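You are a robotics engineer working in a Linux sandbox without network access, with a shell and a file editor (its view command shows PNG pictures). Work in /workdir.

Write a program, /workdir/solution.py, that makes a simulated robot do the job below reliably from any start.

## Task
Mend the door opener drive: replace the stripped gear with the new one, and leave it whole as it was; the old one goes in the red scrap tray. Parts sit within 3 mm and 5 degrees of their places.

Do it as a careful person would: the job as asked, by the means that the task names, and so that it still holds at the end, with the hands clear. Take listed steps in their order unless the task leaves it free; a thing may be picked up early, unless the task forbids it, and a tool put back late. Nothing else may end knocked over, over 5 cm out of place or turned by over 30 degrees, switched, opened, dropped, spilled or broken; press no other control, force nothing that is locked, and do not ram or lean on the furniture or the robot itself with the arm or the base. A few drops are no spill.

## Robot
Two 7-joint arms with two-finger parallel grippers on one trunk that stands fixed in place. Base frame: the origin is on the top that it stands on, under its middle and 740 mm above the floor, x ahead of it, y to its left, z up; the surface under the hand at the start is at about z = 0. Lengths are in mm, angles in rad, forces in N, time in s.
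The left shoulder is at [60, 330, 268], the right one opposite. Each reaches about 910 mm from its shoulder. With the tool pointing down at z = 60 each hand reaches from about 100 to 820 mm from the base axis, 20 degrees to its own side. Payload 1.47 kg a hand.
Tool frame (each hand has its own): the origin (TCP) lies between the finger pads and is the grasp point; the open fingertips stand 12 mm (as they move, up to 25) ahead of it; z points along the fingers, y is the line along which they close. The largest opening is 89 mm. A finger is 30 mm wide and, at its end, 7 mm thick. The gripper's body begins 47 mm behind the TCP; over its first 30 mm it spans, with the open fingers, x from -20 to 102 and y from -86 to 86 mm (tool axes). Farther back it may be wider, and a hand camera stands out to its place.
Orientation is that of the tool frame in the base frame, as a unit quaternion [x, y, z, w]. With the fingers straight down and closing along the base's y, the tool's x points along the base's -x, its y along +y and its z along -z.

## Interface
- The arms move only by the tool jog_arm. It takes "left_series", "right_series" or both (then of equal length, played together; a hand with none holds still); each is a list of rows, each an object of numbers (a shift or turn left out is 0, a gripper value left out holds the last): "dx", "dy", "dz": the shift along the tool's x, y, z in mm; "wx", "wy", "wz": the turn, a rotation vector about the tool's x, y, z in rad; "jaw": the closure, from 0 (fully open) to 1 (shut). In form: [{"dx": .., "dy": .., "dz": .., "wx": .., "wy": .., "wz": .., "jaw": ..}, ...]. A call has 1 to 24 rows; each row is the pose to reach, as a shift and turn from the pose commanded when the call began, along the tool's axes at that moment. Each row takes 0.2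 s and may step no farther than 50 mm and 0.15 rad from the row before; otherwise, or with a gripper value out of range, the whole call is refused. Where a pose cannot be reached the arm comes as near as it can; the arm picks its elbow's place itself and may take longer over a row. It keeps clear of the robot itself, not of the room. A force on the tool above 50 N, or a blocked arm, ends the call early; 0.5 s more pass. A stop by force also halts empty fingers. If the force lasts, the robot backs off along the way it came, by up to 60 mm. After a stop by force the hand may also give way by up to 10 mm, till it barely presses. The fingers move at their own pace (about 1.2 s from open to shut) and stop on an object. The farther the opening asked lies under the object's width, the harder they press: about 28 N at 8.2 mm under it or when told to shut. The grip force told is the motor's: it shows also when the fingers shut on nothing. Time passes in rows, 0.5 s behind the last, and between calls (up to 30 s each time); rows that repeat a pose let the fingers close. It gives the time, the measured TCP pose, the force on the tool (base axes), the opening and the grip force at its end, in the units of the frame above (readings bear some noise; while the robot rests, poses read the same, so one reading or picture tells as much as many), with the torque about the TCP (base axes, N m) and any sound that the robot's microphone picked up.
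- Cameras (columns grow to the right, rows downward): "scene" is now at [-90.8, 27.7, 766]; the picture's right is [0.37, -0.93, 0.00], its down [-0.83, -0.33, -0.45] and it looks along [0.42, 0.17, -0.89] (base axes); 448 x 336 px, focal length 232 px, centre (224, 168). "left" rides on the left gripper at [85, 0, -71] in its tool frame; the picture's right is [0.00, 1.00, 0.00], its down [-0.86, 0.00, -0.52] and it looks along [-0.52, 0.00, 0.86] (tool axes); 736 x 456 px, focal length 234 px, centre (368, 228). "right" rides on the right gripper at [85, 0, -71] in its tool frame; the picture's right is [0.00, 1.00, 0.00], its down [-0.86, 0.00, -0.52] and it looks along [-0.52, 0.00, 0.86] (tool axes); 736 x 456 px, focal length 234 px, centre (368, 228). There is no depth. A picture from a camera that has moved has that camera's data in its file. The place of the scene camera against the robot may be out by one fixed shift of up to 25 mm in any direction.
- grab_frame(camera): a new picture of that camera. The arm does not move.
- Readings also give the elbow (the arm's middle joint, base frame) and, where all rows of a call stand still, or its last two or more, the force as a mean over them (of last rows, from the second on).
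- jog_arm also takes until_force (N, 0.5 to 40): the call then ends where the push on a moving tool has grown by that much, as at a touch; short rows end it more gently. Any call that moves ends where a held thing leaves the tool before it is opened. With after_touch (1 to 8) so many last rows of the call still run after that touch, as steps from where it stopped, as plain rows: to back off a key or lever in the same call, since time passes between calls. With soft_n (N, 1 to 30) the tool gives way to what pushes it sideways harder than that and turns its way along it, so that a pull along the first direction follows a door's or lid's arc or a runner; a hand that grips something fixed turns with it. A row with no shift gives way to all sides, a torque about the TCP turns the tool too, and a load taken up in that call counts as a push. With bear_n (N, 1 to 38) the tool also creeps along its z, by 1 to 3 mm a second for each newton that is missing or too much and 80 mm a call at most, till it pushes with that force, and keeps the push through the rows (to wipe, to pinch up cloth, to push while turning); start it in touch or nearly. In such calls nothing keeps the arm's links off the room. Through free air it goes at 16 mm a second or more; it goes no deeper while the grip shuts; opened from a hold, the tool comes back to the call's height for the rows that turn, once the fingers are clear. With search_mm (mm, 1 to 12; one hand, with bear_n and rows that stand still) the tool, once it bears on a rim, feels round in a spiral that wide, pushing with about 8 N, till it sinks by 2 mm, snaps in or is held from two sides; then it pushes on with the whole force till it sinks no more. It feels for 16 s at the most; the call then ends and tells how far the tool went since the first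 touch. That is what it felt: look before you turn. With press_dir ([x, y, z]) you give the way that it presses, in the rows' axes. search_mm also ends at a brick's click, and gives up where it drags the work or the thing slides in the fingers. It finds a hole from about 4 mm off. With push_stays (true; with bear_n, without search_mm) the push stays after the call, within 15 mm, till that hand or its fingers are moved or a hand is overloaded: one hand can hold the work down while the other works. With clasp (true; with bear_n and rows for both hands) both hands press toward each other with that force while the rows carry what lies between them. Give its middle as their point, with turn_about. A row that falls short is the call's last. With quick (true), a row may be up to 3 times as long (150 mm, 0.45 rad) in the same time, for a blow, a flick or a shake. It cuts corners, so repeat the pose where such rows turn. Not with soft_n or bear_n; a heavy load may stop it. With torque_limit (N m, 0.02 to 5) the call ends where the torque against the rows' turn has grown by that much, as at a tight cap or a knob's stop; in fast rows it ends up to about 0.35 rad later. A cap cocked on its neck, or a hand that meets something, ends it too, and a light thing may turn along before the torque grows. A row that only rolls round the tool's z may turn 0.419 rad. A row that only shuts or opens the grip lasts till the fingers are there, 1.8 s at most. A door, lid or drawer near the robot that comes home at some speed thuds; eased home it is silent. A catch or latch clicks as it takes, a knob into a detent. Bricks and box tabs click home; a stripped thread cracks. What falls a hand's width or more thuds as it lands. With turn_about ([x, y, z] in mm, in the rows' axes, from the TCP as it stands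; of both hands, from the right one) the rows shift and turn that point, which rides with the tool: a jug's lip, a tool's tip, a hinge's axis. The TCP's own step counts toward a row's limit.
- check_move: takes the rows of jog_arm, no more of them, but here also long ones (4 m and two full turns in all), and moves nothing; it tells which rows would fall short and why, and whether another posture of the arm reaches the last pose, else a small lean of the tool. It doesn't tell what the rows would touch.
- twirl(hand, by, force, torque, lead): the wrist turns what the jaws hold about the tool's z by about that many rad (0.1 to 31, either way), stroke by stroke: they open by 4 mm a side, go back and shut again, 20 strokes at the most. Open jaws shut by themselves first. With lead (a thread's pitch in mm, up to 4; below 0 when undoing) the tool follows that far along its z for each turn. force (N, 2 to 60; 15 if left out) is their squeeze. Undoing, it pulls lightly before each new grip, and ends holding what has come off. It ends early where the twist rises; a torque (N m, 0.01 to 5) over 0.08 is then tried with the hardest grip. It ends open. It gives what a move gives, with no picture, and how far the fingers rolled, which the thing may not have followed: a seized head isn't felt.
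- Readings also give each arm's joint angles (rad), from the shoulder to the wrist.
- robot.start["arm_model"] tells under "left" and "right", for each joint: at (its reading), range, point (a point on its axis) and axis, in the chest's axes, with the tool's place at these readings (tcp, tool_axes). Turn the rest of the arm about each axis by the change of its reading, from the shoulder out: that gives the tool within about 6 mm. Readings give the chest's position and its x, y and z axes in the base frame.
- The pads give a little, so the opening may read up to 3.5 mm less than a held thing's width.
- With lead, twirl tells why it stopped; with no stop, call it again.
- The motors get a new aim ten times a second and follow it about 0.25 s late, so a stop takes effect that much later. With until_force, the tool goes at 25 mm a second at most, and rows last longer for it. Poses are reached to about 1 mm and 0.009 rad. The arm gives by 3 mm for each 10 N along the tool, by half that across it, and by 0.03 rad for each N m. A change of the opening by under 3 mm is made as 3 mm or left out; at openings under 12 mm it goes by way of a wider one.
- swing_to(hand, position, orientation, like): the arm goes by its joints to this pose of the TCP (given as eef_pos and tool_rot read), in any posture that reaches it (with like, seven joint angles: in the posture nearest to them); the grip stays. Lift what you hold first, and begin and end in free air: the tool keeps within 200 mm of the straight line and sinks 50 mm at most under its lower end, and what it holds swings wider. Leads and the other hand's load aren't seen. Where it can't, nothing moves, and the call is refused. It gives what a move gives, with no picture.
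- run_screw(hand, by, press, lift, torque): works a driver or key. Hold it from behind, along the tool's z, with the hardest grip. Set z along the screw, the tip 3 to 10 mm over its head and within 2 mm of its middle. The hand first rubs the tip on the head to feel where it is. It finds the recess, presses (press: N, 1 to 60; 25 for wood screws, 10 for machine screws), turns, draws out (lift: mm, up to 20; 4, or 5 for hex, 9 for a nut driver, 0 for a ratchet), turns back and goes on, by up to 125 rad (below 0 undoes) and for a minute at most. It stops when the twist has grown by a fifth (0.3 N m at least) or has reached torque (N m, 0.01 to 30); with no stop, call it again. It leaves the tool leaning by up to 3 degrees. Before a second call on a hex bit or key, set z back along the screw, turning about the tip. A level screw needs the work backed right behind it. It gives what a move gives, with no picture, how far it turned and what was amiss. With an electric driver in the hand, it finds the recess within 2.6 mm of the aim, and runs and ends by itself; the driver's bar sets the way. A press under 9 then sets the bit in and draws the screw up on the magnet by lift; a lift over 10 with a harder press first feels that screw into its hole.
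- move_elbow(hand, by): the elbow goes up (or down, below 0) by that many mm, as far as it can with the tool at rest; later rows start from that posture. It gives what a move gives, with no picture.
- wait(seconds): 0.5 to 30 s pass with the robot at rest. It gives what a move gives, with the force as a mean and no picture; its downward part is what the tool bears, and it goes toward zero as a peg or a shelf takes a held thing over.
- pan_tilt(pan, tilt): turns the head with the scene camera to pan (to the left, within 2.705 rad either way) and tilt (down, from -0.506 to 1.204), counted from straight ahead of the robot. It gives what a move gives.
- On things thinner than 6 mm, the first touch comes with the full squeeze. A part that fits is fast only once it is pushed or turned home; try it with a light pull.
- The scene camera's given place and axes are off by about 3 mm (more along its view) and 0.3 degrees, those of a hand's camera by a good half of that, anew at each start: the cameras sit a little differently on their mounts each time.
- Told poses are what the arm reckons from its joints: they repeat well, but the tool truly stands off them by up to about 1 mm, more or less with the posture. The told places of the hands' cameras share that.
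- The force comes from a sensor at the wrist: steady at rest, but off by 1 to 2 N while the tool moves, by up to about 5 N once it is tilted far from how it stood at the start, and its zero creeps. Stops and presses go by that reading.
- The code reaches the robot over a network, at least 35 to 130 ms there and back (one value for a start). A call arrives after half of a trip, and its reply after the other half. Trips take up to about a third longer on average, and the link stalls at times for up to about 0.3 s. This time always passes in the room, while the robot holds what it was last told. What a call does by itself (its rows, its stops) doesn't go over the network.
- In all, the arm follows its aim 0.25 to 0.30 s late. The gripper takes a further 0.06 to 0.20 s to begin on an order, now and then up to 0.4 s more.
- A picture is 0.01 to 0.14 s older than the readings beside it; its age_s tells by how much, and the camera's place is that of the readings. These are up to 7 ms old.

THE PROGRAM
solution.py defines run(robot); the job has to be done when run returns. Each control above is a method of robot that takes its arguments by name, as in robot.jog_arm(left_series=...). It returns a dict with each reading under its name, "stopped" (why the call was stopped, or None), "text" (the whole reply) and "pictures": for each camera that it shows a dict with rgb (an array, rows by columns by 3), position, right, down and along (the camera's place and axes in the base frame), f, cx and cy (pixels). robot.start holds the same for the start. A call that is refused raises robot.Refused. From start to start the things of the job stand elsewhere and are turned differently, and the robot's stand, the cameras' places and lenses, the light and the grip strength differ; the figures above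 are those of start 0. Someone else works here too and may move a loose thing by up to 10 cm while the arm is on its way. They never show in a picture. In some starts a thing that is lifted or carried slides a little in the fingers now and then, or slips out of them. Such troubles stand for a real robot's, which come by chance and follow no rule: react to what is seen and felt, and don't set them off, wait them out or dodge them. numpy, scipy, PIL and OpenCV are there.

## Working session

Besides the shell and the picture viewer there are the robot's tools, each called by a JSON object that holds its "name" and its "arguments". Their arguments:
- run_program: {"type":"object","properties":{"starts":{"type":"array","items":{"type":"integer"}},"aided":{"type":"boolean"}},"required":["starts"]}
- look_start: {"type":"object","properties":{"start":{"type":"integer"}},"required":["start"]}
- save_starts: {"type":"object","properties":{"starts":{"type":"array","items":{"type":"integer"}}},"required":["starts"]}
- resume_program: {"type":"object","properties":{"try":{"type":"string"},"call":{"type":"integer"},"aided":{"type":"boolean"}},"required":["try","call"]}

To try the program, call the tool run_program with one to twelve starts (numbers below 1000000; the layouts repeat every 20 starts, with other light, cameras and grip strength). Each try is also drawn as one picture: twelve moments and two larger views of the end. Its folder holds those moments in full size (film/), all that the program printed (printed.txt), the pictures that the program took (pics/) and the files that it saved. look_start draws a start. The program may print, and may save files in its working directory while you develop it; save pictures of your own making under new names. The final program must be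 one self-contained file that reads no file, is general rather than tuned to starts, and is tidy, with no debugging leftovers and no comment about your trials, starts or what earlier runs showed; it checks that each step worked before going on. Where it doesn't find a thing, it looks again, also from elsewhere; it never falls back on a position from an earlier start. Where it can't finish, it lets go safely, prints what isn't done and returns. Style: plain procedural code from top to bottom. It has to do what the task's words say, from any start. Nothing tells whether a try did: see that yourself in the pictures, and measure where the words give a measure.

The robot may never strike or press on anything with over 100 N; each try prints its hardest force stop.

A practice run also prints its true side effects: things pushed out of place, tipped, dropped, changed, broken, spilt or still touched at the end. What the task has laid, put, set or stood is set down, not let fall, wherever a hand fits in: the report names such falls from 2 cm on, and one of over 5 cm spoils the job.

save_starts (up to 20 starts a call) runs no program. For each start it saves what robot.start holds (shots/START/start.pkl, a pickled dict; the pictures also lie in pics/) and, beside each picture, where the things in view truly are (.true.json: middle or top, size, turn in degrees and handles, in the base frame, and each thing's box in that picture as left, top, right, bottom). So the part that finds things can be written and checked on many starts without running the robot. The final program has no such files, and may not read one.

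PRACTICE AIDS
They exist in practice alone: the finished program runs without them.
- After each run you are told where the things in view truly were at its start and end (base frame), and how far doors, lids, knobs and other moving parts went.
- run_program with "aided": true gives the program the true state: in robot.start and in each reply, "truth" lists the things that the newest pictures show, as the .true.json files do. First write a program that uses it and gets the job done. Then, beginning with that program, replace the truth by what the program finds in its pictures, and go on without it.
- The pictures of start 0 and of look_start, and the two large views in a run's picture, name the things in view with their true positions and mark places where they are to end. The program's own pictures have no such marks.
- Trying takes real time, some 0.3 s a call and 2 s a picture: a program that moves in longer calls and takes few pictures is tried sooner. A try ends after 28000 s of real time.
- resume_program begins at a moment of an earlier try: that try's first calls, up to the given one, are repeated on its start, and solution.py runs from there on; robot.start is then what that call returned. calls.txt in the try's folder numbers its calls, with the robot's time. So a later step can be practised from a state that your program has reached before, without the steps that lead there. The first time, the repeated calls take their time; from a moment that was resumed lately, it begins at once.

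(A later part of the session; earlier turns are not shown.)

```bash
cd /workdir && cat mode.txt && ls && wc -l src/*.py && cat build.sh && cat tmp/sum.sh
```

```text
drop:cap:mat:tumble only:cap
build.sh
e1.py
e2.py
e3.py
e4.py
e5.py
e6.py
e7.py
e8.py
e9.py
ed.py
geo.py
kin.py
lib.py
main.py
mode.txt
mont.py
old_v1
pics
runs
shots
solution.py
src
start0
tmp
tv.py
  100 src/a_head.py
  136 src/b_see.py
  218 src/c_move.py
  117 src/d_map.py
  153 src/e_find.py
  335 src/f_job.py
  133 src/z_dev.py
 1192 total
#!/bin/bash
cd /workdir; cat src/[a-y]_*.py > main.py
if [ "$1" = final ]; then cp main.py solution.py; else cat main.py src/z_dev.py > solution.py; fi
python3 -c "import solution" && python3 -m pyflakes main.py 2>/dev/null; wc -l main.py
#!/bin/bash
# summary of a run's logs; second arg = extra pattern
for d in /workdir/runs/$1_start*; do echo "## $(basename $d) t=$(grep -E '^[0-9]+ [0-9.]+ ' $d/log.txt | tail -1 | cut -d' ' -f2)"; grep -E "^!!|Traceback|Error|home False|examined${2:+|$2}" $d/log.txt | sed 's/np.float64//g; s/array//g' | tr -s ' ' | cut -c1-170; done
```

```bash
cd /workdir && cat src/a_head.py src/b_see.py src/c_move.py
```

```text
"""Replace the stripped gear of the door opener drive.

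Cap, pinion, bridge and collar come off the shaft and wait on the mat, the stripped
gear goes into the scrap tray, and the stack is built up again on the new gear.

Lengths are in mm, forces in N, angles in degrees.
A thing's place is (x, y, z, yaw, tilt): where its foot would be if it were stood upright
about its middle. A hand's pose is (x, y, z, yaw, pitch) of the TCP.
"""
from types import SimpleNamespace

import cv2
import numpy as np
from scipy.optimize import minimize
from scipy.spatial.transform import Rotation


class Unfinished(Exception):
    """The job can't be taken any further."""


class Setback(Exception):
    """A step did not go as planned, and has to be begun again."""


# ---------------------------------------------------------------- the things

def cylinder(radius, bottom, top):
    turns = np.linspace(0, 2 * np.pi, 32, endpoint=False)
    return np.array([[radius * np.cos(a), radius * np.sin(a), z] for a in turns for z in (bottom, top)])


def box(x0, x1, y0, y1, z0, z1, spacing=1000):
    """A box's corners or, with a spacing, a lattice of points that fills it."""
    ticks = [np.linspace(a, b, 2 + int(abs(b - a) / spacing)) for a, b in ((x0, x1), (y0, y1), (z0, z1))]
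    return np.stack(np.meshgrid(*ticks), -1).reshape(-1, 3)


def thing(colour, shape, bulk=None, **more):
    points = np.vstack(shape)
    return SimpleNamespace(colour=colour, shape=shape, bulk=bulk or shape, half=np.ptp(points[:, :2], axis=0) / 2,
                           height=points[:, 2].max(), **more)


# shape: convex pieces that show in the thing's colour; bulk: those that the hand must keep off;
# seat: height of its foot on the shaft; face: height over its foot of the face round its bore;
# width, grip: the jaws' opening on it and the fingertips' height over its foot.
GEAR = [cylinder(34, 0, 12.3), cylinder(13, 0, 30)]
BRIDGE = [box(-68, 68, -15, 15, 0, 10, 16), box(22, 43, -8, 8, 0, 20), box(-43, -22, -8, 8, 0, 20)]
TRAY = [np.vstack([cylinder(10, 0, 25) + [x, y, 0] for x in (-70, 70) for y in (-50, 50)])]
WALLS = [box(-80, 80, -60, 60, 0, 4), box(-80, -77, -60, 60, 0, 25), box(77, 80, -60, 60, 0, 25),
         box(-80, 80, -60, -57, 0, 25), box(-80, 80, 57, 60, 0, 25)]
PLATE, MOTOR = box(-86, 194, -63, 97, 0, 4), box(88, 165, 12, 85, 0, 62)
FITTINGS = [box(95, 172, -36, -4, 0, 35), box(-48, 90, 34, 56, 0, 42), box(-62, -42, -10, 10, 0, 78),
            box(42, 62, -10, 10, 0, 78), cylinder(14, 0, 22), cylinder(6, 0, 98.6)]
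THINGS = {
    'cap': thing('red', [cylinder(10.5, 0, 15)], seat=89, face=15, width=21, grip=1.5),
    'pinion': thing('blue', [cylinder(14.3, 0, 14)], seat=75, face=14, width=29.5, grip=1.5),
    'bridge': thing('black', BRIDGE, seat=65, face=10, width=30, grip=1.5),
    'collar': thing('bronze', [cylinder(11.5, 0, 12)], seat=52, face=12, width=23, grip=1.5),
    'stripped gear': thing('brown', GEAR, seat=22, face=30, width=26, grip=17),
    'new gear': thing('white', GEAR, seat=22, face=30, width=26, grip=17),
    'tray': thing('red', TRAY, WALLS),
    'drive': thing('not mat', [PLATE, MOTOR], [PLATE, MOTOR, *FITTINGS]),
}
STACK = ['cap', 'pinion', 'bridge', 'collar']
CLICKING = ['cap', 'bridge']
SHAFT_TOP = 98.6
FLOOR = 4          # thickness of the drive's plate and of the tray's bottom


def wrap(angle, period=360):
    return (angle + period / 2) % period - period / 2


def turn(yaw, tilt=0):
    (cy, ct), (sy, st) = np.cos(np.radians([yaw, tilt])), np.sin(np.radians([yaw, tilt]))
    return np.array([[cy * ct, -sy, cy * st], [sy * ct, cy, sy * st], [-st, 0, ct]])


def placed(name, place, pieces=None):
    """The pieces of a thing at a place."""
    axes, middle = turn(*place[3:]), np.array([0, 0, THINGS[name].height / 2])
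    return [(piece - middle) @ axes.T + middle + place[:3] for piece in pieces or THINGS[name].shape]


def lowest(name, place):
    return np.vstack(placed(name, place))[:, 2].min()


def beyond(name, place, points):
    """How far these points lie outside the footprint of a thing; below 0 inside it."""
    local = (np.asarray(points)[..., :2] - place[:2]) @ turn(place[3])[:2, :2]
    corners = THINGS[name].shape[0][:, :2]
    return np.maximum(corners.min(0) - local, local - corners.max(0)).max(-1)


def distance(one, other):
    """Measured on the level."""
    return np.linalg.norm(np.asarray(one)[..., :2] - np.asarray(other)[..., :2], axis=-1)


# ---------------------------------------------------------------- pictures

def project(view, points):
    """Pixel columns and rows of points in the base frame."""
    offset = np.asarray(points, float) - view.position
    depth = np.maximum(offset @ view.along, 1.0)
    return np.stack([view.cx - 0.5 + view.f * (offset @ view.right) / depth,
                     view.cy - 0.5 + view.f * (offset @ view.down) / depth], -1)


def on_level(view, pixels, z):
    """Where the rays through these pixels meet the level z."""
    slope = (np.asarray(pixels, float) + 0.5 - [view.cx, view.cy]) / view.f
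    rays = view.along + slope[..., :1] * view.right + slope[..., 1:] * view.down
    return view.position + rays * (z - view.position[2]) / np.minimum(rays[..., 2:], -1e-3)


def colour_masks(rgb):
    """Sort the pixels by their colour against the mat's, which takes out the light's cast."""
    logs = np.log(cv2.GaussianBlur(rgb.astype(np.float32), (0, 0), 0.7) + 6)
    green = np.clip(logs[..., 1] - (logs[..., 0] + logs[..., 2]) / 2, -0.02, 0.26)
    _, greener = cv2.threshold(((green + 0.02) * 900).astype(np.uint8), 0, 1, cv2.THRESH_OTSU)
    r, g, b = np.moveaxis(logs - np.median(logs[greener > 0], axis=0), -1, 0)
    red, blue, light = r - g, b - g, (r + g + b) / 3
    pale, warm = (red + blue) / 2, red - blue
    mat = (pale < 0.085) & (pale > -0.12) & (abs(warm) < 0.2) & (light > -2.0) & (light < 0.6)
    grey = ~mat & (abs(warm) < 0.25) & (pale < 0.45)
    return {'mat': mat, 'not mat': ~mat,
            'red': (red > 0.7) & (blue > -0.22),
            'blue': (blue > 0.5) & (warm < -0.45),
            'bronze': (blue < -0.2) & (warm > 0.45) & (red > 0.03) & (red < 1.3),
            'brown': (warm > 0.25) & (red > 0.2) & (red < 0.75) & (blue < 0.1),
            'white': grey & (light > -0.3),
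            'black': grey & (light < 0.1)}


def own_hand(view, width):
    """Mask of the pixels that the fingers and the gripper's body hide."""
    rows, columns = view.rgb.shape[:2]
    mask = np.zeros((rows, columns), np.uint8)
    mask[int(view.cy + 0.71 * view.f):] = 1
    inner, top = (0.0042 + 8e-6 * width) * width, 0.055 + 1e-5 * width ** 2
    wedge = np.array([[inner - 0.02, top], [inner + 0.1, top], [inner + 0.27, 0.39], [inner + 0.48, 0.54],
                      [inner + 0.78, 0.72], [inner + 0.04, 0.72], [0.85 * inner, 0.3]])
    for side in (-1, 1):
        cv2.fillPoly(mask, [np.int32(wedge * [side, 1] * view.f + [view.cx, view.cy])], 1)
    return mask > 0


def read_picture(picture, width):
    view = SimpleNamespace(**picture)
    for key in ('position', 'right', 'down', 'along'):
        setattr(view, key, np.array(picture[key], float))
    view.hidden = own_hand(view, width)
    view.masks = colour_masks(view.rgb)
    return view


def window_on(view, name, place):
    """The part of a picture round a thing: +1 where it shows the thing's colour, -1 where not, 0 where hidden."""
    pixels = project(view, np.vstack(placed(name, place)))
    extent = np.ptp(pixels, axis=0).max()
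    limit = np.array(view.hidden.shape[::-1])
    low = np.clip(pixels.min(0) - 8 - 0.25 * extent, 0, limit - 8).astype(int)
    high = np.clip(pixels.max(0) + 8 + 0.25 * extent, low + 8, limit).astype(int)
    cut = np.s_[low[1]:high[1], low[0]:high[0]]
    found = (view.masks[THINGS[name].colour][cut] & ~view.hidden[cut]).astype(np.uint8)
    contours, nesting = cv2.findContours(found, cv2.RETR_CCOMP, cv2.CHAIN_APPROX_SIMPLE)
    holes = [c for i, c in enumerate(contours) if nesting[0, i, 3] >= 0 and cv2.contourArea(c) < 0.3 * extent ** 2]
    cv2.drawContours(found, holes, -1, 1, cv2.FILLED)
    zoom = int(np.clip(400 // (high - low).max(), 1, 4))
    gain = cv2.resize(np.where(view.hidden[cut], 0, 2.0 * found - 1).astype(np.float32), None, fx=zoom, fy=zoom)
    return SimpleNamespace(view=view, corner=low, zoom=zoom, extent=extent, gain=gain)


def silhouette(window, pieces):
    mask = np.zeros(window.gain.shape, np.uint8)
    for piece in pieces:
        pixels = (project(window.view, piece) - window.corner + 0.5) * window.zoom - 0.5
        cv2.fillConvexPoly(mask, cv2.convexHull(np.int32(np.clip(pixels, -9000, 9000) * 16)), 1, cv2.LINE_8, 4)
    return mask


def agreement(window, pieces):
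    """From 0 to 1: how well the colour fills the silhouette and keeps within it."""
    inside = silhouette(window, pieces)
    near = cv2.distanceTransform(1 - inside, cv2.DIST_L2, 3) < window.zoom * (2 + 0.12 * window.extent)
    inside = inside > 0
    hit, missed = (window.gain[inside] > 0).sum(), (window.gain[inside] < 0).sum()
    spilt = (window.gain[near & ~inside] > 0).sum()
    whole = cv2.contourArea(cv2.convexHull(np.float32(project(window.view, np.vstack(pieces))))) * window.zoom ** 2
    return hit / max(hit + missed + spilt, 0.75 * whole, 1)


def match(views, name, place, free):
    """Shift the free numbers of a place till the silhouettes cover the colour best. Gives place and agreement."""
    place = np.array(place, float)
    windows = [window_on(view, name, place) for view in views]
    angle = max(1.0, 57 / THINGS[name].half[0])
    steps = np.array([1, 1, 1, angle, angle])[free]

    def uncovered(values):
        place[free] = values * steps
        pieces = placed(name, place)
        return -sum(float(w.gain[silhouette(w, pieces) > 0].sum()) / w.zoom ** 2 for w in windows)

    values = place[free] / steps
    for size in (4.0, 1.0):
        simplex = values + np.vstack([np.zeros(len(free)), size * np.eye(len(free))])
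        values = minimize(uncovered, values, method='Nelder-Mead',
                          options={'initial_simplex': simplex, 'xatol': 0.1, 'fatol': 1e9}).x
    place[free] = values * steps
    return place, np.mean([agreement(window, placed(name, place)) for window in windows])


def on_the_level(name):
    """Which numbers of a place can be told from one picture."""
    return [0, 1, 3] if np.ptp(THINGS[name].half) > 1 else [0, 1]


def candidates(view, name, z):
    """All places with their foot on the level z where the thing may stand, the likeliest first."""
    item = THINGS[name]
    mask = (view.masks[item.colour] & ~view.hidden).astype(np.uint8)
    found = []
    for contour in cv2.findContours(mask, cv2.RETR_EXTERNAL, cv2.CHAIN_APPROX_NONE)[0]:
        if len(contour) < 12:
            continue
        ground = on_level(view, contour[:, 0], z + item.shape[0][:, 2].mean())[:, :2].astype(np.float32)
        centre, sides, angle = cv2.minAreaRect(ground)
        if item.half[0] < max(sides) < 3.2 * item.half[0] + item.height and min(sides) > 0.8 * item.half[1]:
            yaw = angle + (90 if sides[1] > sides[0] else 0)
            found.append(match([view], name, [*centre, z, yaw, 0], on_the_level(name)))
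    return sorted(found, key=lambda entry: -entry[1])


# ---------------------------------------------------------------- the arms

TIP = 25           # the fingertips stand this far ahead of the TCP
OPEN = 89          # the jaws' largest opening
TRAVEL = 152       # at this height of the TCP, hand and load clear the drive
REACH = (225, 660)  # of the wrist from the arm's foot
REST = {'left': ([330, 520, 320], [-0.2, -0.6, -0.3, 2.3, -0.15, 1.45, 1.15]),
        'right': ([270, -480, 350], [-0.1, -0.75, -0.3, 2.25, -0.2, 1.55, -1.9])}


def tool_axes(yaw, pitch=0):
    """The tool pointing down. The jaws close on the level; a pitch raises the camera's side."""
    return turn(yaw, pitch + 180)


def note(job, reply):
    job.last = reply
    job.sounds += str(reply.get('heard') or '')
    return reply


def reading(job, key):
    return np.array(job.last[f'{job.hand}_{key}'], float)


def aimed(job):
    """The commanded pose of the working hand."""
    return job.aim[job.hand].copy()


def take_measured_pose(job):
    """Count from where the tool really is. A slight lean is left for the next rows to take out."""
    axes = job.axes[job.hand] = Rotation.from_quat(reading(job, 'tool_rot')).as_matrix()
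    yaw = aimed(job)[3] + wrap(np.degrees(np.arctan2(-axes[0, 1], axes[1, 1])) - aimed(job)[3])
    pitch = np.degrees(np.arctan2(axes[2, 0], -axes[2, 2]))
    job.aim[job.hand] = np.array([*reading(job, 'eef_pos'), yaw, 5 * round(pitch / 5)])


def look(job):
    picture = job.robot.grab_frame(camera=job.hand)['pictures'][job.hand]
    return read_picture(picture, float(reading(job, 'grip_width')))


def rows_to(job, poses):
    """Rows from the commanded pose through these poses."""
    start, axes = aimed(job), job.axes[job.hand]
    lean = Rotation.from_matrix(tool_axes(*start[3:]).T @ axes).as_rotvec()
    rows = []
    for index, pose in enumerate(poses):
        left = max(0.0, 1 - 0.03 * (index + 1) / max(np.linalg.norm(lean), 1e-6))
        spin = Rotation.from_matrix(axes.T @ tool_axes(*pose[3:])) * Rotation.from_rotvec(lean * left)
        values = map(float, [*axes.T @ (pose[:3] - start[:3]), *spin.as_rotvec()])
        rows.append(dict(zip(('dx', 'dy', 'dz', 'wx', 'wy', 'wz'), values)))
    return rows


def play(job, poses, width=None, **options):
    """One jog through these poses. Tells whether it ended at a touch that was asked for."""
    start, end, rows = aimed(job), np.array(poses[-1], float), rows_to(job, poses)
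    if width is not None:
        rows = [dict(row, jaw=float(np.clip(1 - width / 89.3, 0, 1))) for row in rows]
    reply = note(job, job.robot.jog_arm(**{f'{job.hand}_series': rows}, **options))
    touched = 'as was asked' in (reply['stopped'] or '')
    fault = 'out of reach' if 'out of reach' in reply['text'] else None if touched else reply['stopped']
    if touched:
        direction = (end - start)[:3] / max(np.linalg.norm((end - start)[:3]), 1e-6)
        end[:3] = start[:3] + direction * (direction @ (reading(job, 'eef_pos') - start[:3]))
    job.aim[job.hand] = end
    job.axes[job.hand] = job.axes[job.hand] @ Rotation.from_rotvec([rows[-1][k] for k in ('wx', 'wy', 'wz')]).as_matrix()
    if fault or 'bear_n' in options:
        take_measured_pose(job)
    if job.held and reading(job, 'grip_width') < job.width - 6:
        name = job.held
        job.places[name], job.held = held_place(job), None
        raise Setback(f'the {name} slipped out of the fingers')
    if fault and 'bear_n' not in options:
        raise Setback(f'the {job.hand} arm did not get where it was sent: {fault}')
    return touched


def held_place(job, pose=None):
    """Where the held part is, or would be with the hand at a given pose."""
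    if pose is None:
        pose = np.array([*reading(job, 'eef_pos'), *aimed(job)[3:]])
    middle = pose[:3] + tool_axes(*pose[3:]) @ job.offset
    return np.array([*middle - [0, 0, THINGS[job.held].height / 2], pose[3], pose[4] - job.slant])


def way(job, start, goal, count):
    """Poses along a straight line that is bent only to keep off the arm's own foot."""
    base = job.bases[job.hand]
    poses = np.linspace(start, goal, count + 1)
    radius = distance(poses, base)[:, None]
    poses[:, :2] = base + (poses[:, :2] - base) * np.maximum(1, min(REACH[0], radius[0, 0], radius[-1, 0]) / radius)
    return poses


def changed(pose, xy=None, z=None, yaw=None, pitch=None):
    pose = np.array(pose, float)
    for where, value in ((slice(2), None if xy is None else xy[:2]), (2, z), (3, yaw), (4, pitch)):
        if value is not None:
            pose[where] = value
    return pose


def move_to(job, goal, width=None, step=30.0, **options):
    """Go to a pose, no farther than a step in a row. Tells whether it touched."""
    count = int(np.linalg.norm((goal - aimed(job))[3:]) / 6.5) + 1
    while np.linalg.norm(np.diff(way(job, aimed(job), goal, count)[:, :3], axis=0), axis=1).max() > step:
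        count += 1
    poses = way(job, aimed(job), goal, count)
    return any(play(job, poses[first:first + 24], width, **options) for first in range(1, count + 1, 24))


def move(job, xy=None, z=None, **options):
    return move_to(job, changed(aimed(job), xy, z), **options)


def jaws(job, width):
    """Open the jaws to this width, or shut them with 0. Gives the opening reached."""
    play(job, [aimed(job)], width)
    return float(reading(job, 'grip_width'))


def settle(job):
    """In free air, take out what the tool stands off its commanded pose."""
    goal = aimed(job)
    for _ in range(2):
        askew = Rotation.from_quat(reading(job, 'tool_rot')).inv() * Rotation.from_matrix(tool_axes(*goal[3:]))
        if np.linalg.norm(reading(job, 'eef_pos') - goal[:3]) < 1.1 and askew.magnitude() < 0.012:
            return
        take_measured_pose(job)
        move_to(job, goal)


def lower(job, z, slow=0.0, force=3.0):
    """Feel the way down to z, slowly over the last stretch. Tells whether something was touched."""
    if aimed(job)[2] > z + slow + 1 and move(job, z=z + slow, step=4.0, until_force=force):
        return True
    return slow > 0 and move(job, z=z, step=1.8, until_force=force)


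def rise(job, z=TRAVEL):
    if aimed(job)[2] < z - 3:
        move(job, z=z, step=8.0 if job.held else 20.0)


def legs(job, pose):
    """The corners of the way to a pose, or to the travelling height over it. The hand turns only while it points down."""
    up, over = (changed(end, z=max(end[2], TRAVEL)) for end in (aimed(job), pose))
    if not (up[4] or over[4]):
        return [over]
    corners = [changed(usual_pose(job, job.hand, end, end[2]), yaw=end[3]) for end in (up, over)]
    return corners[:bool(up[4])] + corners[1:] + [over][:bool(over[4])]


def travel(job, pose, width=None):
    rise(job)
    for corner in legs(job, pose):
        move_to(job, corner, width, step=22.0 if job.held else 35.0)
    if pose[2] <= TRAVEL:
        settle(job)


def can_travel(job, pose):
    """Whether the working arm could travel to this pose and go down to it."""
    corners = legs(job, pose)
    poses = [changed(aimed(job), z=max(aimed(job)[2], TRAVEL))]
    for corner in corners:
        poses.extend(way(job, poses[-1], corner, 18 // len(corners))[1:])
    poses.extend(np.linspace(poses[-1], pose, 6)[1:])
    return 'every row is in reach' in job.robot.check_move(**{f'{job.hand}_series': rows_to(job, poses)})['text']


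def stretch(job, hand, pose):
    """How far the wrist would stand outside its reach; below 0 within it."""
    radius = distance(pose[:3] - 200 * tool_axes(*pose[3:])[:, 2], job.bases[hand])
    return max(REACH[0] - radius, radius - REACH[1])


def yaw_range(job, hand, xy):
    """The yaws that the wrist takes with ease with the tool at xy."""
    x, y = xy[:2] - job.bases[hand]
    azimuth = np.degrees(np.arctan2(y, x))
    return azimuth - 295, azimuth - 40


def usual_pose(job, hand, xy, z=TRAVEL):
    """Pointing down at xy, or as near to it as the arm comes."""
    base = job.bases[hand]
    xy = base + (xy[:2] - base) * np.clip(distance(xy, base), *REACH) / distance(xy, base)
    return np.array([*xy, z, np.clip(-90, *yaw_range(job, hand, xy)), 0])


def hand_for(job, xy):
    """The left hand, unless this point lies too far from it."""
    return 'right' if distance(xy, job.bases['left']) > REACH[1] + 25 and xy[1] < 0 else 'left'


def use_hand(job, hand):
    """Change hands; the other one goes to rest."""
    if hand != job.hand:
        travel(job, np.array([*REST[job.hand][0], -90, 0]))
        job.hand = hand


def take_posture(job):
    """Bring both arms to rest, in the posture that leaves the wrists free to turn."""
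    for job.hand in ('right', 'left'):
        take_measured_pose(job)
        at = aimed(job)
        move(job, [min(at[0], 340), at[1]], max(at[2], 350))
        position, joints = REST[job.hand]
        note(job, job.robot.swing_to(hand=job.hand, position=position, like=joints,
                                     orientation=Rotation.from_matrix(tool_axes(-90)).as_quat().tolist()))
        take_measured_pose(job)
```

```bash
cd /workdir && cat src/d_map.py src/e_find.py
```

```text
# ---------------------------------------------------------------- what lies where

CELL = 2.5
GRID = np.stack(np.meshgrid(np.arange(0, 760, CELL), np.arange(-650, 950, CELL), indexing='ij'), -1)
LEVELS = np.r_[-1000, 0:40:2, 40:120:8, 120:300:30]
STATIONS = np.array([(330, 500), (330, 280), (310, 60), (280, -160)])
MORE_STATIONS = np.array([(380, -60), (400, 170), (400, 400), (250, 620)])


def cells(points):
    """The map's rows and columns of these points."""
    index = np.round((np.asarray(points)[..., :2] - GRID[0, 0]) / CELL).astype(int)
    return np.clip(index[..., 0], 0, GRID.shape[0] - 1), np.clip(index[..., 1], 0, GRID.shape[1] - 1)


def mat_in(view):
    """Map of the cells where this picture shows bare mat."""
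    pixels = np.float32(project(view, np.dstack([GRID, np.zeros(GRID.shape[:2])])))
    bare = (view.masks['mat'] & ~view.hidden).astype(np.uint8)
    return cv2.remap(cv2.medianBlur(bare, 5), pixels[..., 0], pixels[..., 1], cv2.INTER_NEAREST) > 0


def stands_free(job, name, place):
    """From 0 to 1: how well the map shows this thing's footprint with bare mat around it."""
    outside, mat = beyond(name, place, GRID[::2, ::2]), job.mat[::2, ::2]
    return (1 - mat[outside < -8].mean()) * mat[(outside > 8) & (outside < 25)].mean()


def find_drive(job, views):
    """The drive is the plate on the mat that carries the red cap."""
    caps = [place for view in views for place, fit in candidates(view, 'cap', THINGS['cap'].seat)
            if fit > 0.6 and 100 < place[0] < 600 and -400 < place[1] < 700]
    places = [np.array([*cap[:2], 0, yaw, 0]) for cap in caps for yaw in range(-270, 90, 6)]
    scores = [stands_free(job, 'drive', place) for place in places]
    return places[np.argmax(scores)] if max(scores, default=0) > 0.55 else None


def find_on_mat(job, views, name):
    found = [(fit, place) for view in views for place, fit in candidates(view, name, 0)
             if fit > 0.72 and 80 < place[0] < 700 and -560 < place[1] < 860 and stands_free(job, name, place) > 0.4]
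    return max(found, key=lambda entry: entry[0])[1] if found else None


def survey(job):
    """Map the mat from above, and find the drive, the tray and the new gear."""
    views = []
    for stations in (STATIONS, MORE_STATIONS):
        for station in stations:
            travel(job, usual_pose(job, 'left', station, 320))
            views.append(look(job))
        job.mat = np.any([mat_in(view) for view in views], axis=0)
        job.places = {'drive': find_drive(job, views), 'tray': find_on_mat(job, views, 'tray'),
                      'new gear': find_on_mat(job, views, 'new gear')}
        missing = [name for name, place in job.places.items() if place is None]
        if not missing:
            break
    else:
        raise Unfinished('not found: ' + ', '.join(missing))
    other = ~job.mat
    for name, place in job.places.items():
        other &= beyond(name, place, GRID) > 18
    other = cv2.morphologyEx(other.astype(np.uint8), cv2.MORPH_OPEN, np.ones((9, 9), np.uint8))
    # Other things count as the taller the broader they are.
    job.others = other * (90 + 1.4 * CELL * cv2.distanceTransform(other, cv2.DIST_L2, 3))


def seat_of(job, name):
    return changed(job.places['drive'], z=THINGS[name].seat)


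def shaft_pose(job, z=TRAVEL):
    """The left hand over the shaft, its jaws closing across the bridge."""
    drive = job.places['drive']
    low, high = yaw_range(job, 'left', drive)
    yaw = low + (drive[3] - low) % 360
    return changed(drive, z=z, yaw=yaw if yaw <= high + 20 else yaw - 180)


def measure_drive(job):
    """From close by, take the shaft's place from the cap and the drive's yaw from its plate."""
    for height in (185, 165, TRAVEL, TRAVEL):
        travel(job, shaft_pose(job, height), 46)
        view = look(job)
        cap, cap_fit = match([view], 'cap', seat_of(job, 'cap'), [0, 1])
        plate, plate_fit = match([view], 'drive', job.places['drive'], [0, 1, 3])
        if cap_fit > 0.75 and plate_fit > 0.6:
            job.places['drive'] = changed(plate, cap)
            if height == TRAVEL:
                return
    raise Unfinished('the cap on the shaft could not be made out')


def room_without(job, left_out):
    """For each of the LEVELS, a map of the distance to what stands higher than it."""
    places = {**job.places, **{name: seat_of(job, name) for name in job.on_shaft}}
    heights = job.others.copy()
    for name, place in places.items():
        for piece in placed(name, place, THINGS[name].bulk) if name != left_out else []:
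            footprint = cv2.convexHull(np.int32(np.stack(cells(piece)[::-1], -1)))
            heights = np.maximum(heights, cv2.fillConvexPoly(np.zeros_like(heights), footprint, piece[:, 2].max()))
    return np.array([CELL * cv2.distanceTransform(np.uint8(heights <= level), cv2.DIST_L2, 3) for level in LEVELS])


def hand_shape(width):
    """Points that fill the hand with its jaws so far open, in tool axes."""
    inner = width / 2
    finger = np.vstack([box(-15, 15, inner, inner + 8, 5, TIP, 6), box(-17, 17, inner, inner + 22, -17, 5, 8)])
    return np.vstack([finger, finger * [1, -1, 1], box(-20, 20, -70, 70, -43, -17, 14),
                      box(-25, 115, -88, 88, -77, -45, 18), box(-50, 120, -60, 60, -230, -77, 30)])


def clearance(room, pose, shape):
    """The least gap on the level between a shape that rides with the tool and the things around."""
    points = shape @ tool_axes(*pose[3:]).T + pose[:3]
    return room[(np.searchsorted(LEVELS, points[:, 2], 'right') - 1, *cells(points))].min()


# ---------------------------------------------------------------- finding a part again

# The tilts at which a part comes to rest on the level, as far as its silhouette tells them apart.
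RESTING = {'cap': (0, 90), 'pinion': (0, 90), 'collar': (0, 90), 'bridge': (0, 180),
           'stripped gear': (0, 144, 180), 'new gear': (0, 144, 180)}
LOOKALIKES = {'cap': 'tray', 'new gear': 'drive'}


def look_for(job, name):
    """A picture in which the big thing that has this part's colour counts as hidden."""
    view = look(job)
    if name in LOOKALIKES:
        whole = SimpleNamespace(view=view, corner=0, zoom=1, gain=view.hidden)
        other = silhouette(whole, placed(LOOKALIKES[name], job.places[LOOKALIKES[name]]))
        view.hidden |= cv2.dilate(other, np.ones((7, 7), np.uint8)) > 0
    return view


def look_again(job, name, allowed):
    """Check that a loose thing still lies at its place, and correct the place."""
    old = job.places[name]
    place, fit = match([look_for(job, name)], name, old, on_the_level(name))
    if fit < 0.45 or distance(place, old) > allowed:
        raise Setback(f'the {name} is no longer where it was')
    if fit > 0.7:
        job.places[name] = place


def views_around(job, name, near):
    """Pictures of a place from three sides, square to its yaw, from as low as the hand safely goes."""
    room, shape, views = room_without(job, name), hand_shape(OPEN), []
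    high = yaw_range(job, job.hand, near)[1] + 10
    yaws = high - (high - near[3]) % 90 - np.array([0, 90, 180])
    for yaw in yaws if abs(yaws[0] - aimed(job)[3]) < abs(yaws[-1] - aimed(job)[3]) else yaws[::-1]:
        over = changed(usual_pose(job, job.hand, near[:2] + 45 * tool_axes(yaw)[:2, 0]), yaw=yaw)
        poses = [pose for pose in (changed(over, z=z) for z in (90, TRAVEL, 240)) if clearance(room, pose, shape) > 15]
        if poses and can_travel(job, poses[0]):
            travel(job, poses[0], OPEN)
            lower(job, poses[0][2])
            views.append(look_for(job, name))
    return views


def sample(image, view, points):
    pixels = np.float32(project(view, points)).reshape(-1, 1, 2)
    return cv2.remap(np.float32(image), pixels, None, cv2.INTER_LINEAR).ravel()


def locate(views, name, near):
    """The point about there at which all pictures show a patch of the part's colour and size."""
    item = THINGS[name]
    points = box(-40, 40, -40, 40, 4, 104, 4) + [*near[:2], 0]
    score = -0.003 * distance(points, near)
    for view in views:
        size = view.f * item.half[1] / np.linalg.norm(view.position - near[:3])
        mask = np.float32(view.masks[item.colour] & ~view.hidden)
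        score += sample(cv2.GaussianBlur(mask, (0, 0), 0.8 * size) - cv2.GaussianBlur(mask, (0, 0), 2 * size), view, points)
    return points[np.argmax(score)]


def top_shows(views, place):
    """Whether the cap's closed end is where this place has it: the other end shows its dark bore."""
    vote = 0.0
    for view in views:
        seen, fit = match([view], 'cap', place, [0, 1])
        axis = turn(*place[3:])[:, 2]
        facing = axis @ (view.position - seen[:3]) / np.linalg.norm(view.position - seen[:3])
        level = 15.0 * (facing > 0)
        ring, bore = (np.median(sample(view.rgb[..., 0], view, placed('cap', seen, [cylinder(radius, level, level)])[0]))
                      for radius in (8.3, 2.0))
        vote += (fit > 0.7) * facing * abs(facing) * np.clip(bore / max(ring, 1) - 0.88, -0.2, 0.2)
    return vote >= 0


def fitted(views, name, place, free):
    """Match a place in all pictures. Its agreement is that of the best two, each forgiven a small shift."""
    place = match(views, name, place, free)[0]
    alone = [match([view], name, place, [0, 1]) for view in views]
    return place, np.mean(sorted(fit - 0.01 * distance(seen, place) for seen, fit in alone)[-2:])


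def place_in(job, views, name, near):
    """The place of a part that may lie in any way, and how well it agrees with these pictures."""
    middle = locate(views, name, near) - [0, 0, THINGS[name].height / 2]
    if name == 'bridge':
        middle = match(views, name, [*middle, near[3], 0], [0, 1, 3])[0][:3]
    off_drive = beyond('drive', job.places['drive'], middle)
    level = FLOOR * (min(off_drive, beyond('tray', job.places['tray'], middle)) < 0)
    found = []
    for tilt in RESTING[name]:
        round_ = tilt % 180 == 0 and name != 'bridge'
        for yaw in [near[3]] if round_ else near[3] + np.arange(0, 360 if tilt % 90 else 180, 45):
            z = level - lowest(name, np.array([0, 0, 0, 0, tilt]))
            place, fit = fitted(views, name, [*middle[:2], z, yaw, tilt], [0, 1] if round_ else [0, 1, 3])
            found.append((place, fit - 0.01 * (tilt != 0)))
            if off_drive < THINGS[name].half[0]:
                place, fit = fitted(views, name, [*middle, yaw, tilt], [0, 1, 2] if round_ else [0, 1, 2, 3, 4])
                found.append((place, fit - (0.04 if round_ else 0.08)))
    place, fit = max(found, key=lambda entry: entry[1])
    if name == 'cap' and not top_shows(views, place):
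        place[4] += 180
    place[4] = wrap(place[4])
    return place, fit


def examine(job, name, place):
    """Find out how a part lies. A cap on its side gets a second round, so that its ends are seen."""
    use_hand(job, hand_for(job, place))
    fit = 0.0
    for _ in range(2):
        views = views_around(job, name, place)
        if views:
            place, fit = place_in(job, views, name, place)
        if name != 'cap' or place[4] % 180 == 0 or fit < 0.65:
            break
    return place, fit


def may_lie_at(job, name, place):
    """A loose thing lies on the mat, on the drive or in the tray, and not in a picture on the leaflet."""
    around = job.mat[::2, ::2][abs(beyond(name, place, GRID[::2, ::2]) - 15) < 8]
    return around.size and around.mean() > 0.3 or any(beyond(other, job.places[other], place) < 10 for other in ('drive', 'tray'))


def search(job, name):
    """Look for a loose thing, first about its last place, then all over the mat."""
    last, tried = job.places[name], []
    stations = sorted([*STATIONS, *MORE_STATIONS], key=lambda xy: distance(xy, last))
    for xy, z, about in [(last, TRAVEL + 50, 0), (last, 320, 180), *((xy, 320, 0) for xy in stations)]:
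        if not job.held:
            use_hand(job, hand_for(job, xy))
        pose = usual_pose(job, job.hand, xy, z)
        pose[3] = max(pose[3] - about, yaw_range(job, job.hand, pose)[0])
        if not can_travel(job, pose):
            continue
        travel(job, pose, None if job.held else OPEN)
        view = look_for(job, name)
        job.mat |= mat_in(view)
        job.others[job.mat] = 0
        guesses = [(place, fit) for place, fit in candidates(view, name, 0) if fit > 0.35
                   and may_lie_at(job, name, place) and sum(distance(place, other) < 30 for other in tried) < 2]
        for place, fit in guesses[:2]:
            tried.append(place)
            place[3] = last[3] + wrap(place[3] - last[3], 180) * (3 in on_the_level(name))
            if name != 'tray':
                place, fit = examine(job, name, place)
            if fit > 0.65:
                job.places[name] = place
                job.others[beyond(name, place, GRID) < 8 + THINGS[name].height / 2] = 0
                return
    raise Unfinished(f'the {name} could not be found')
```

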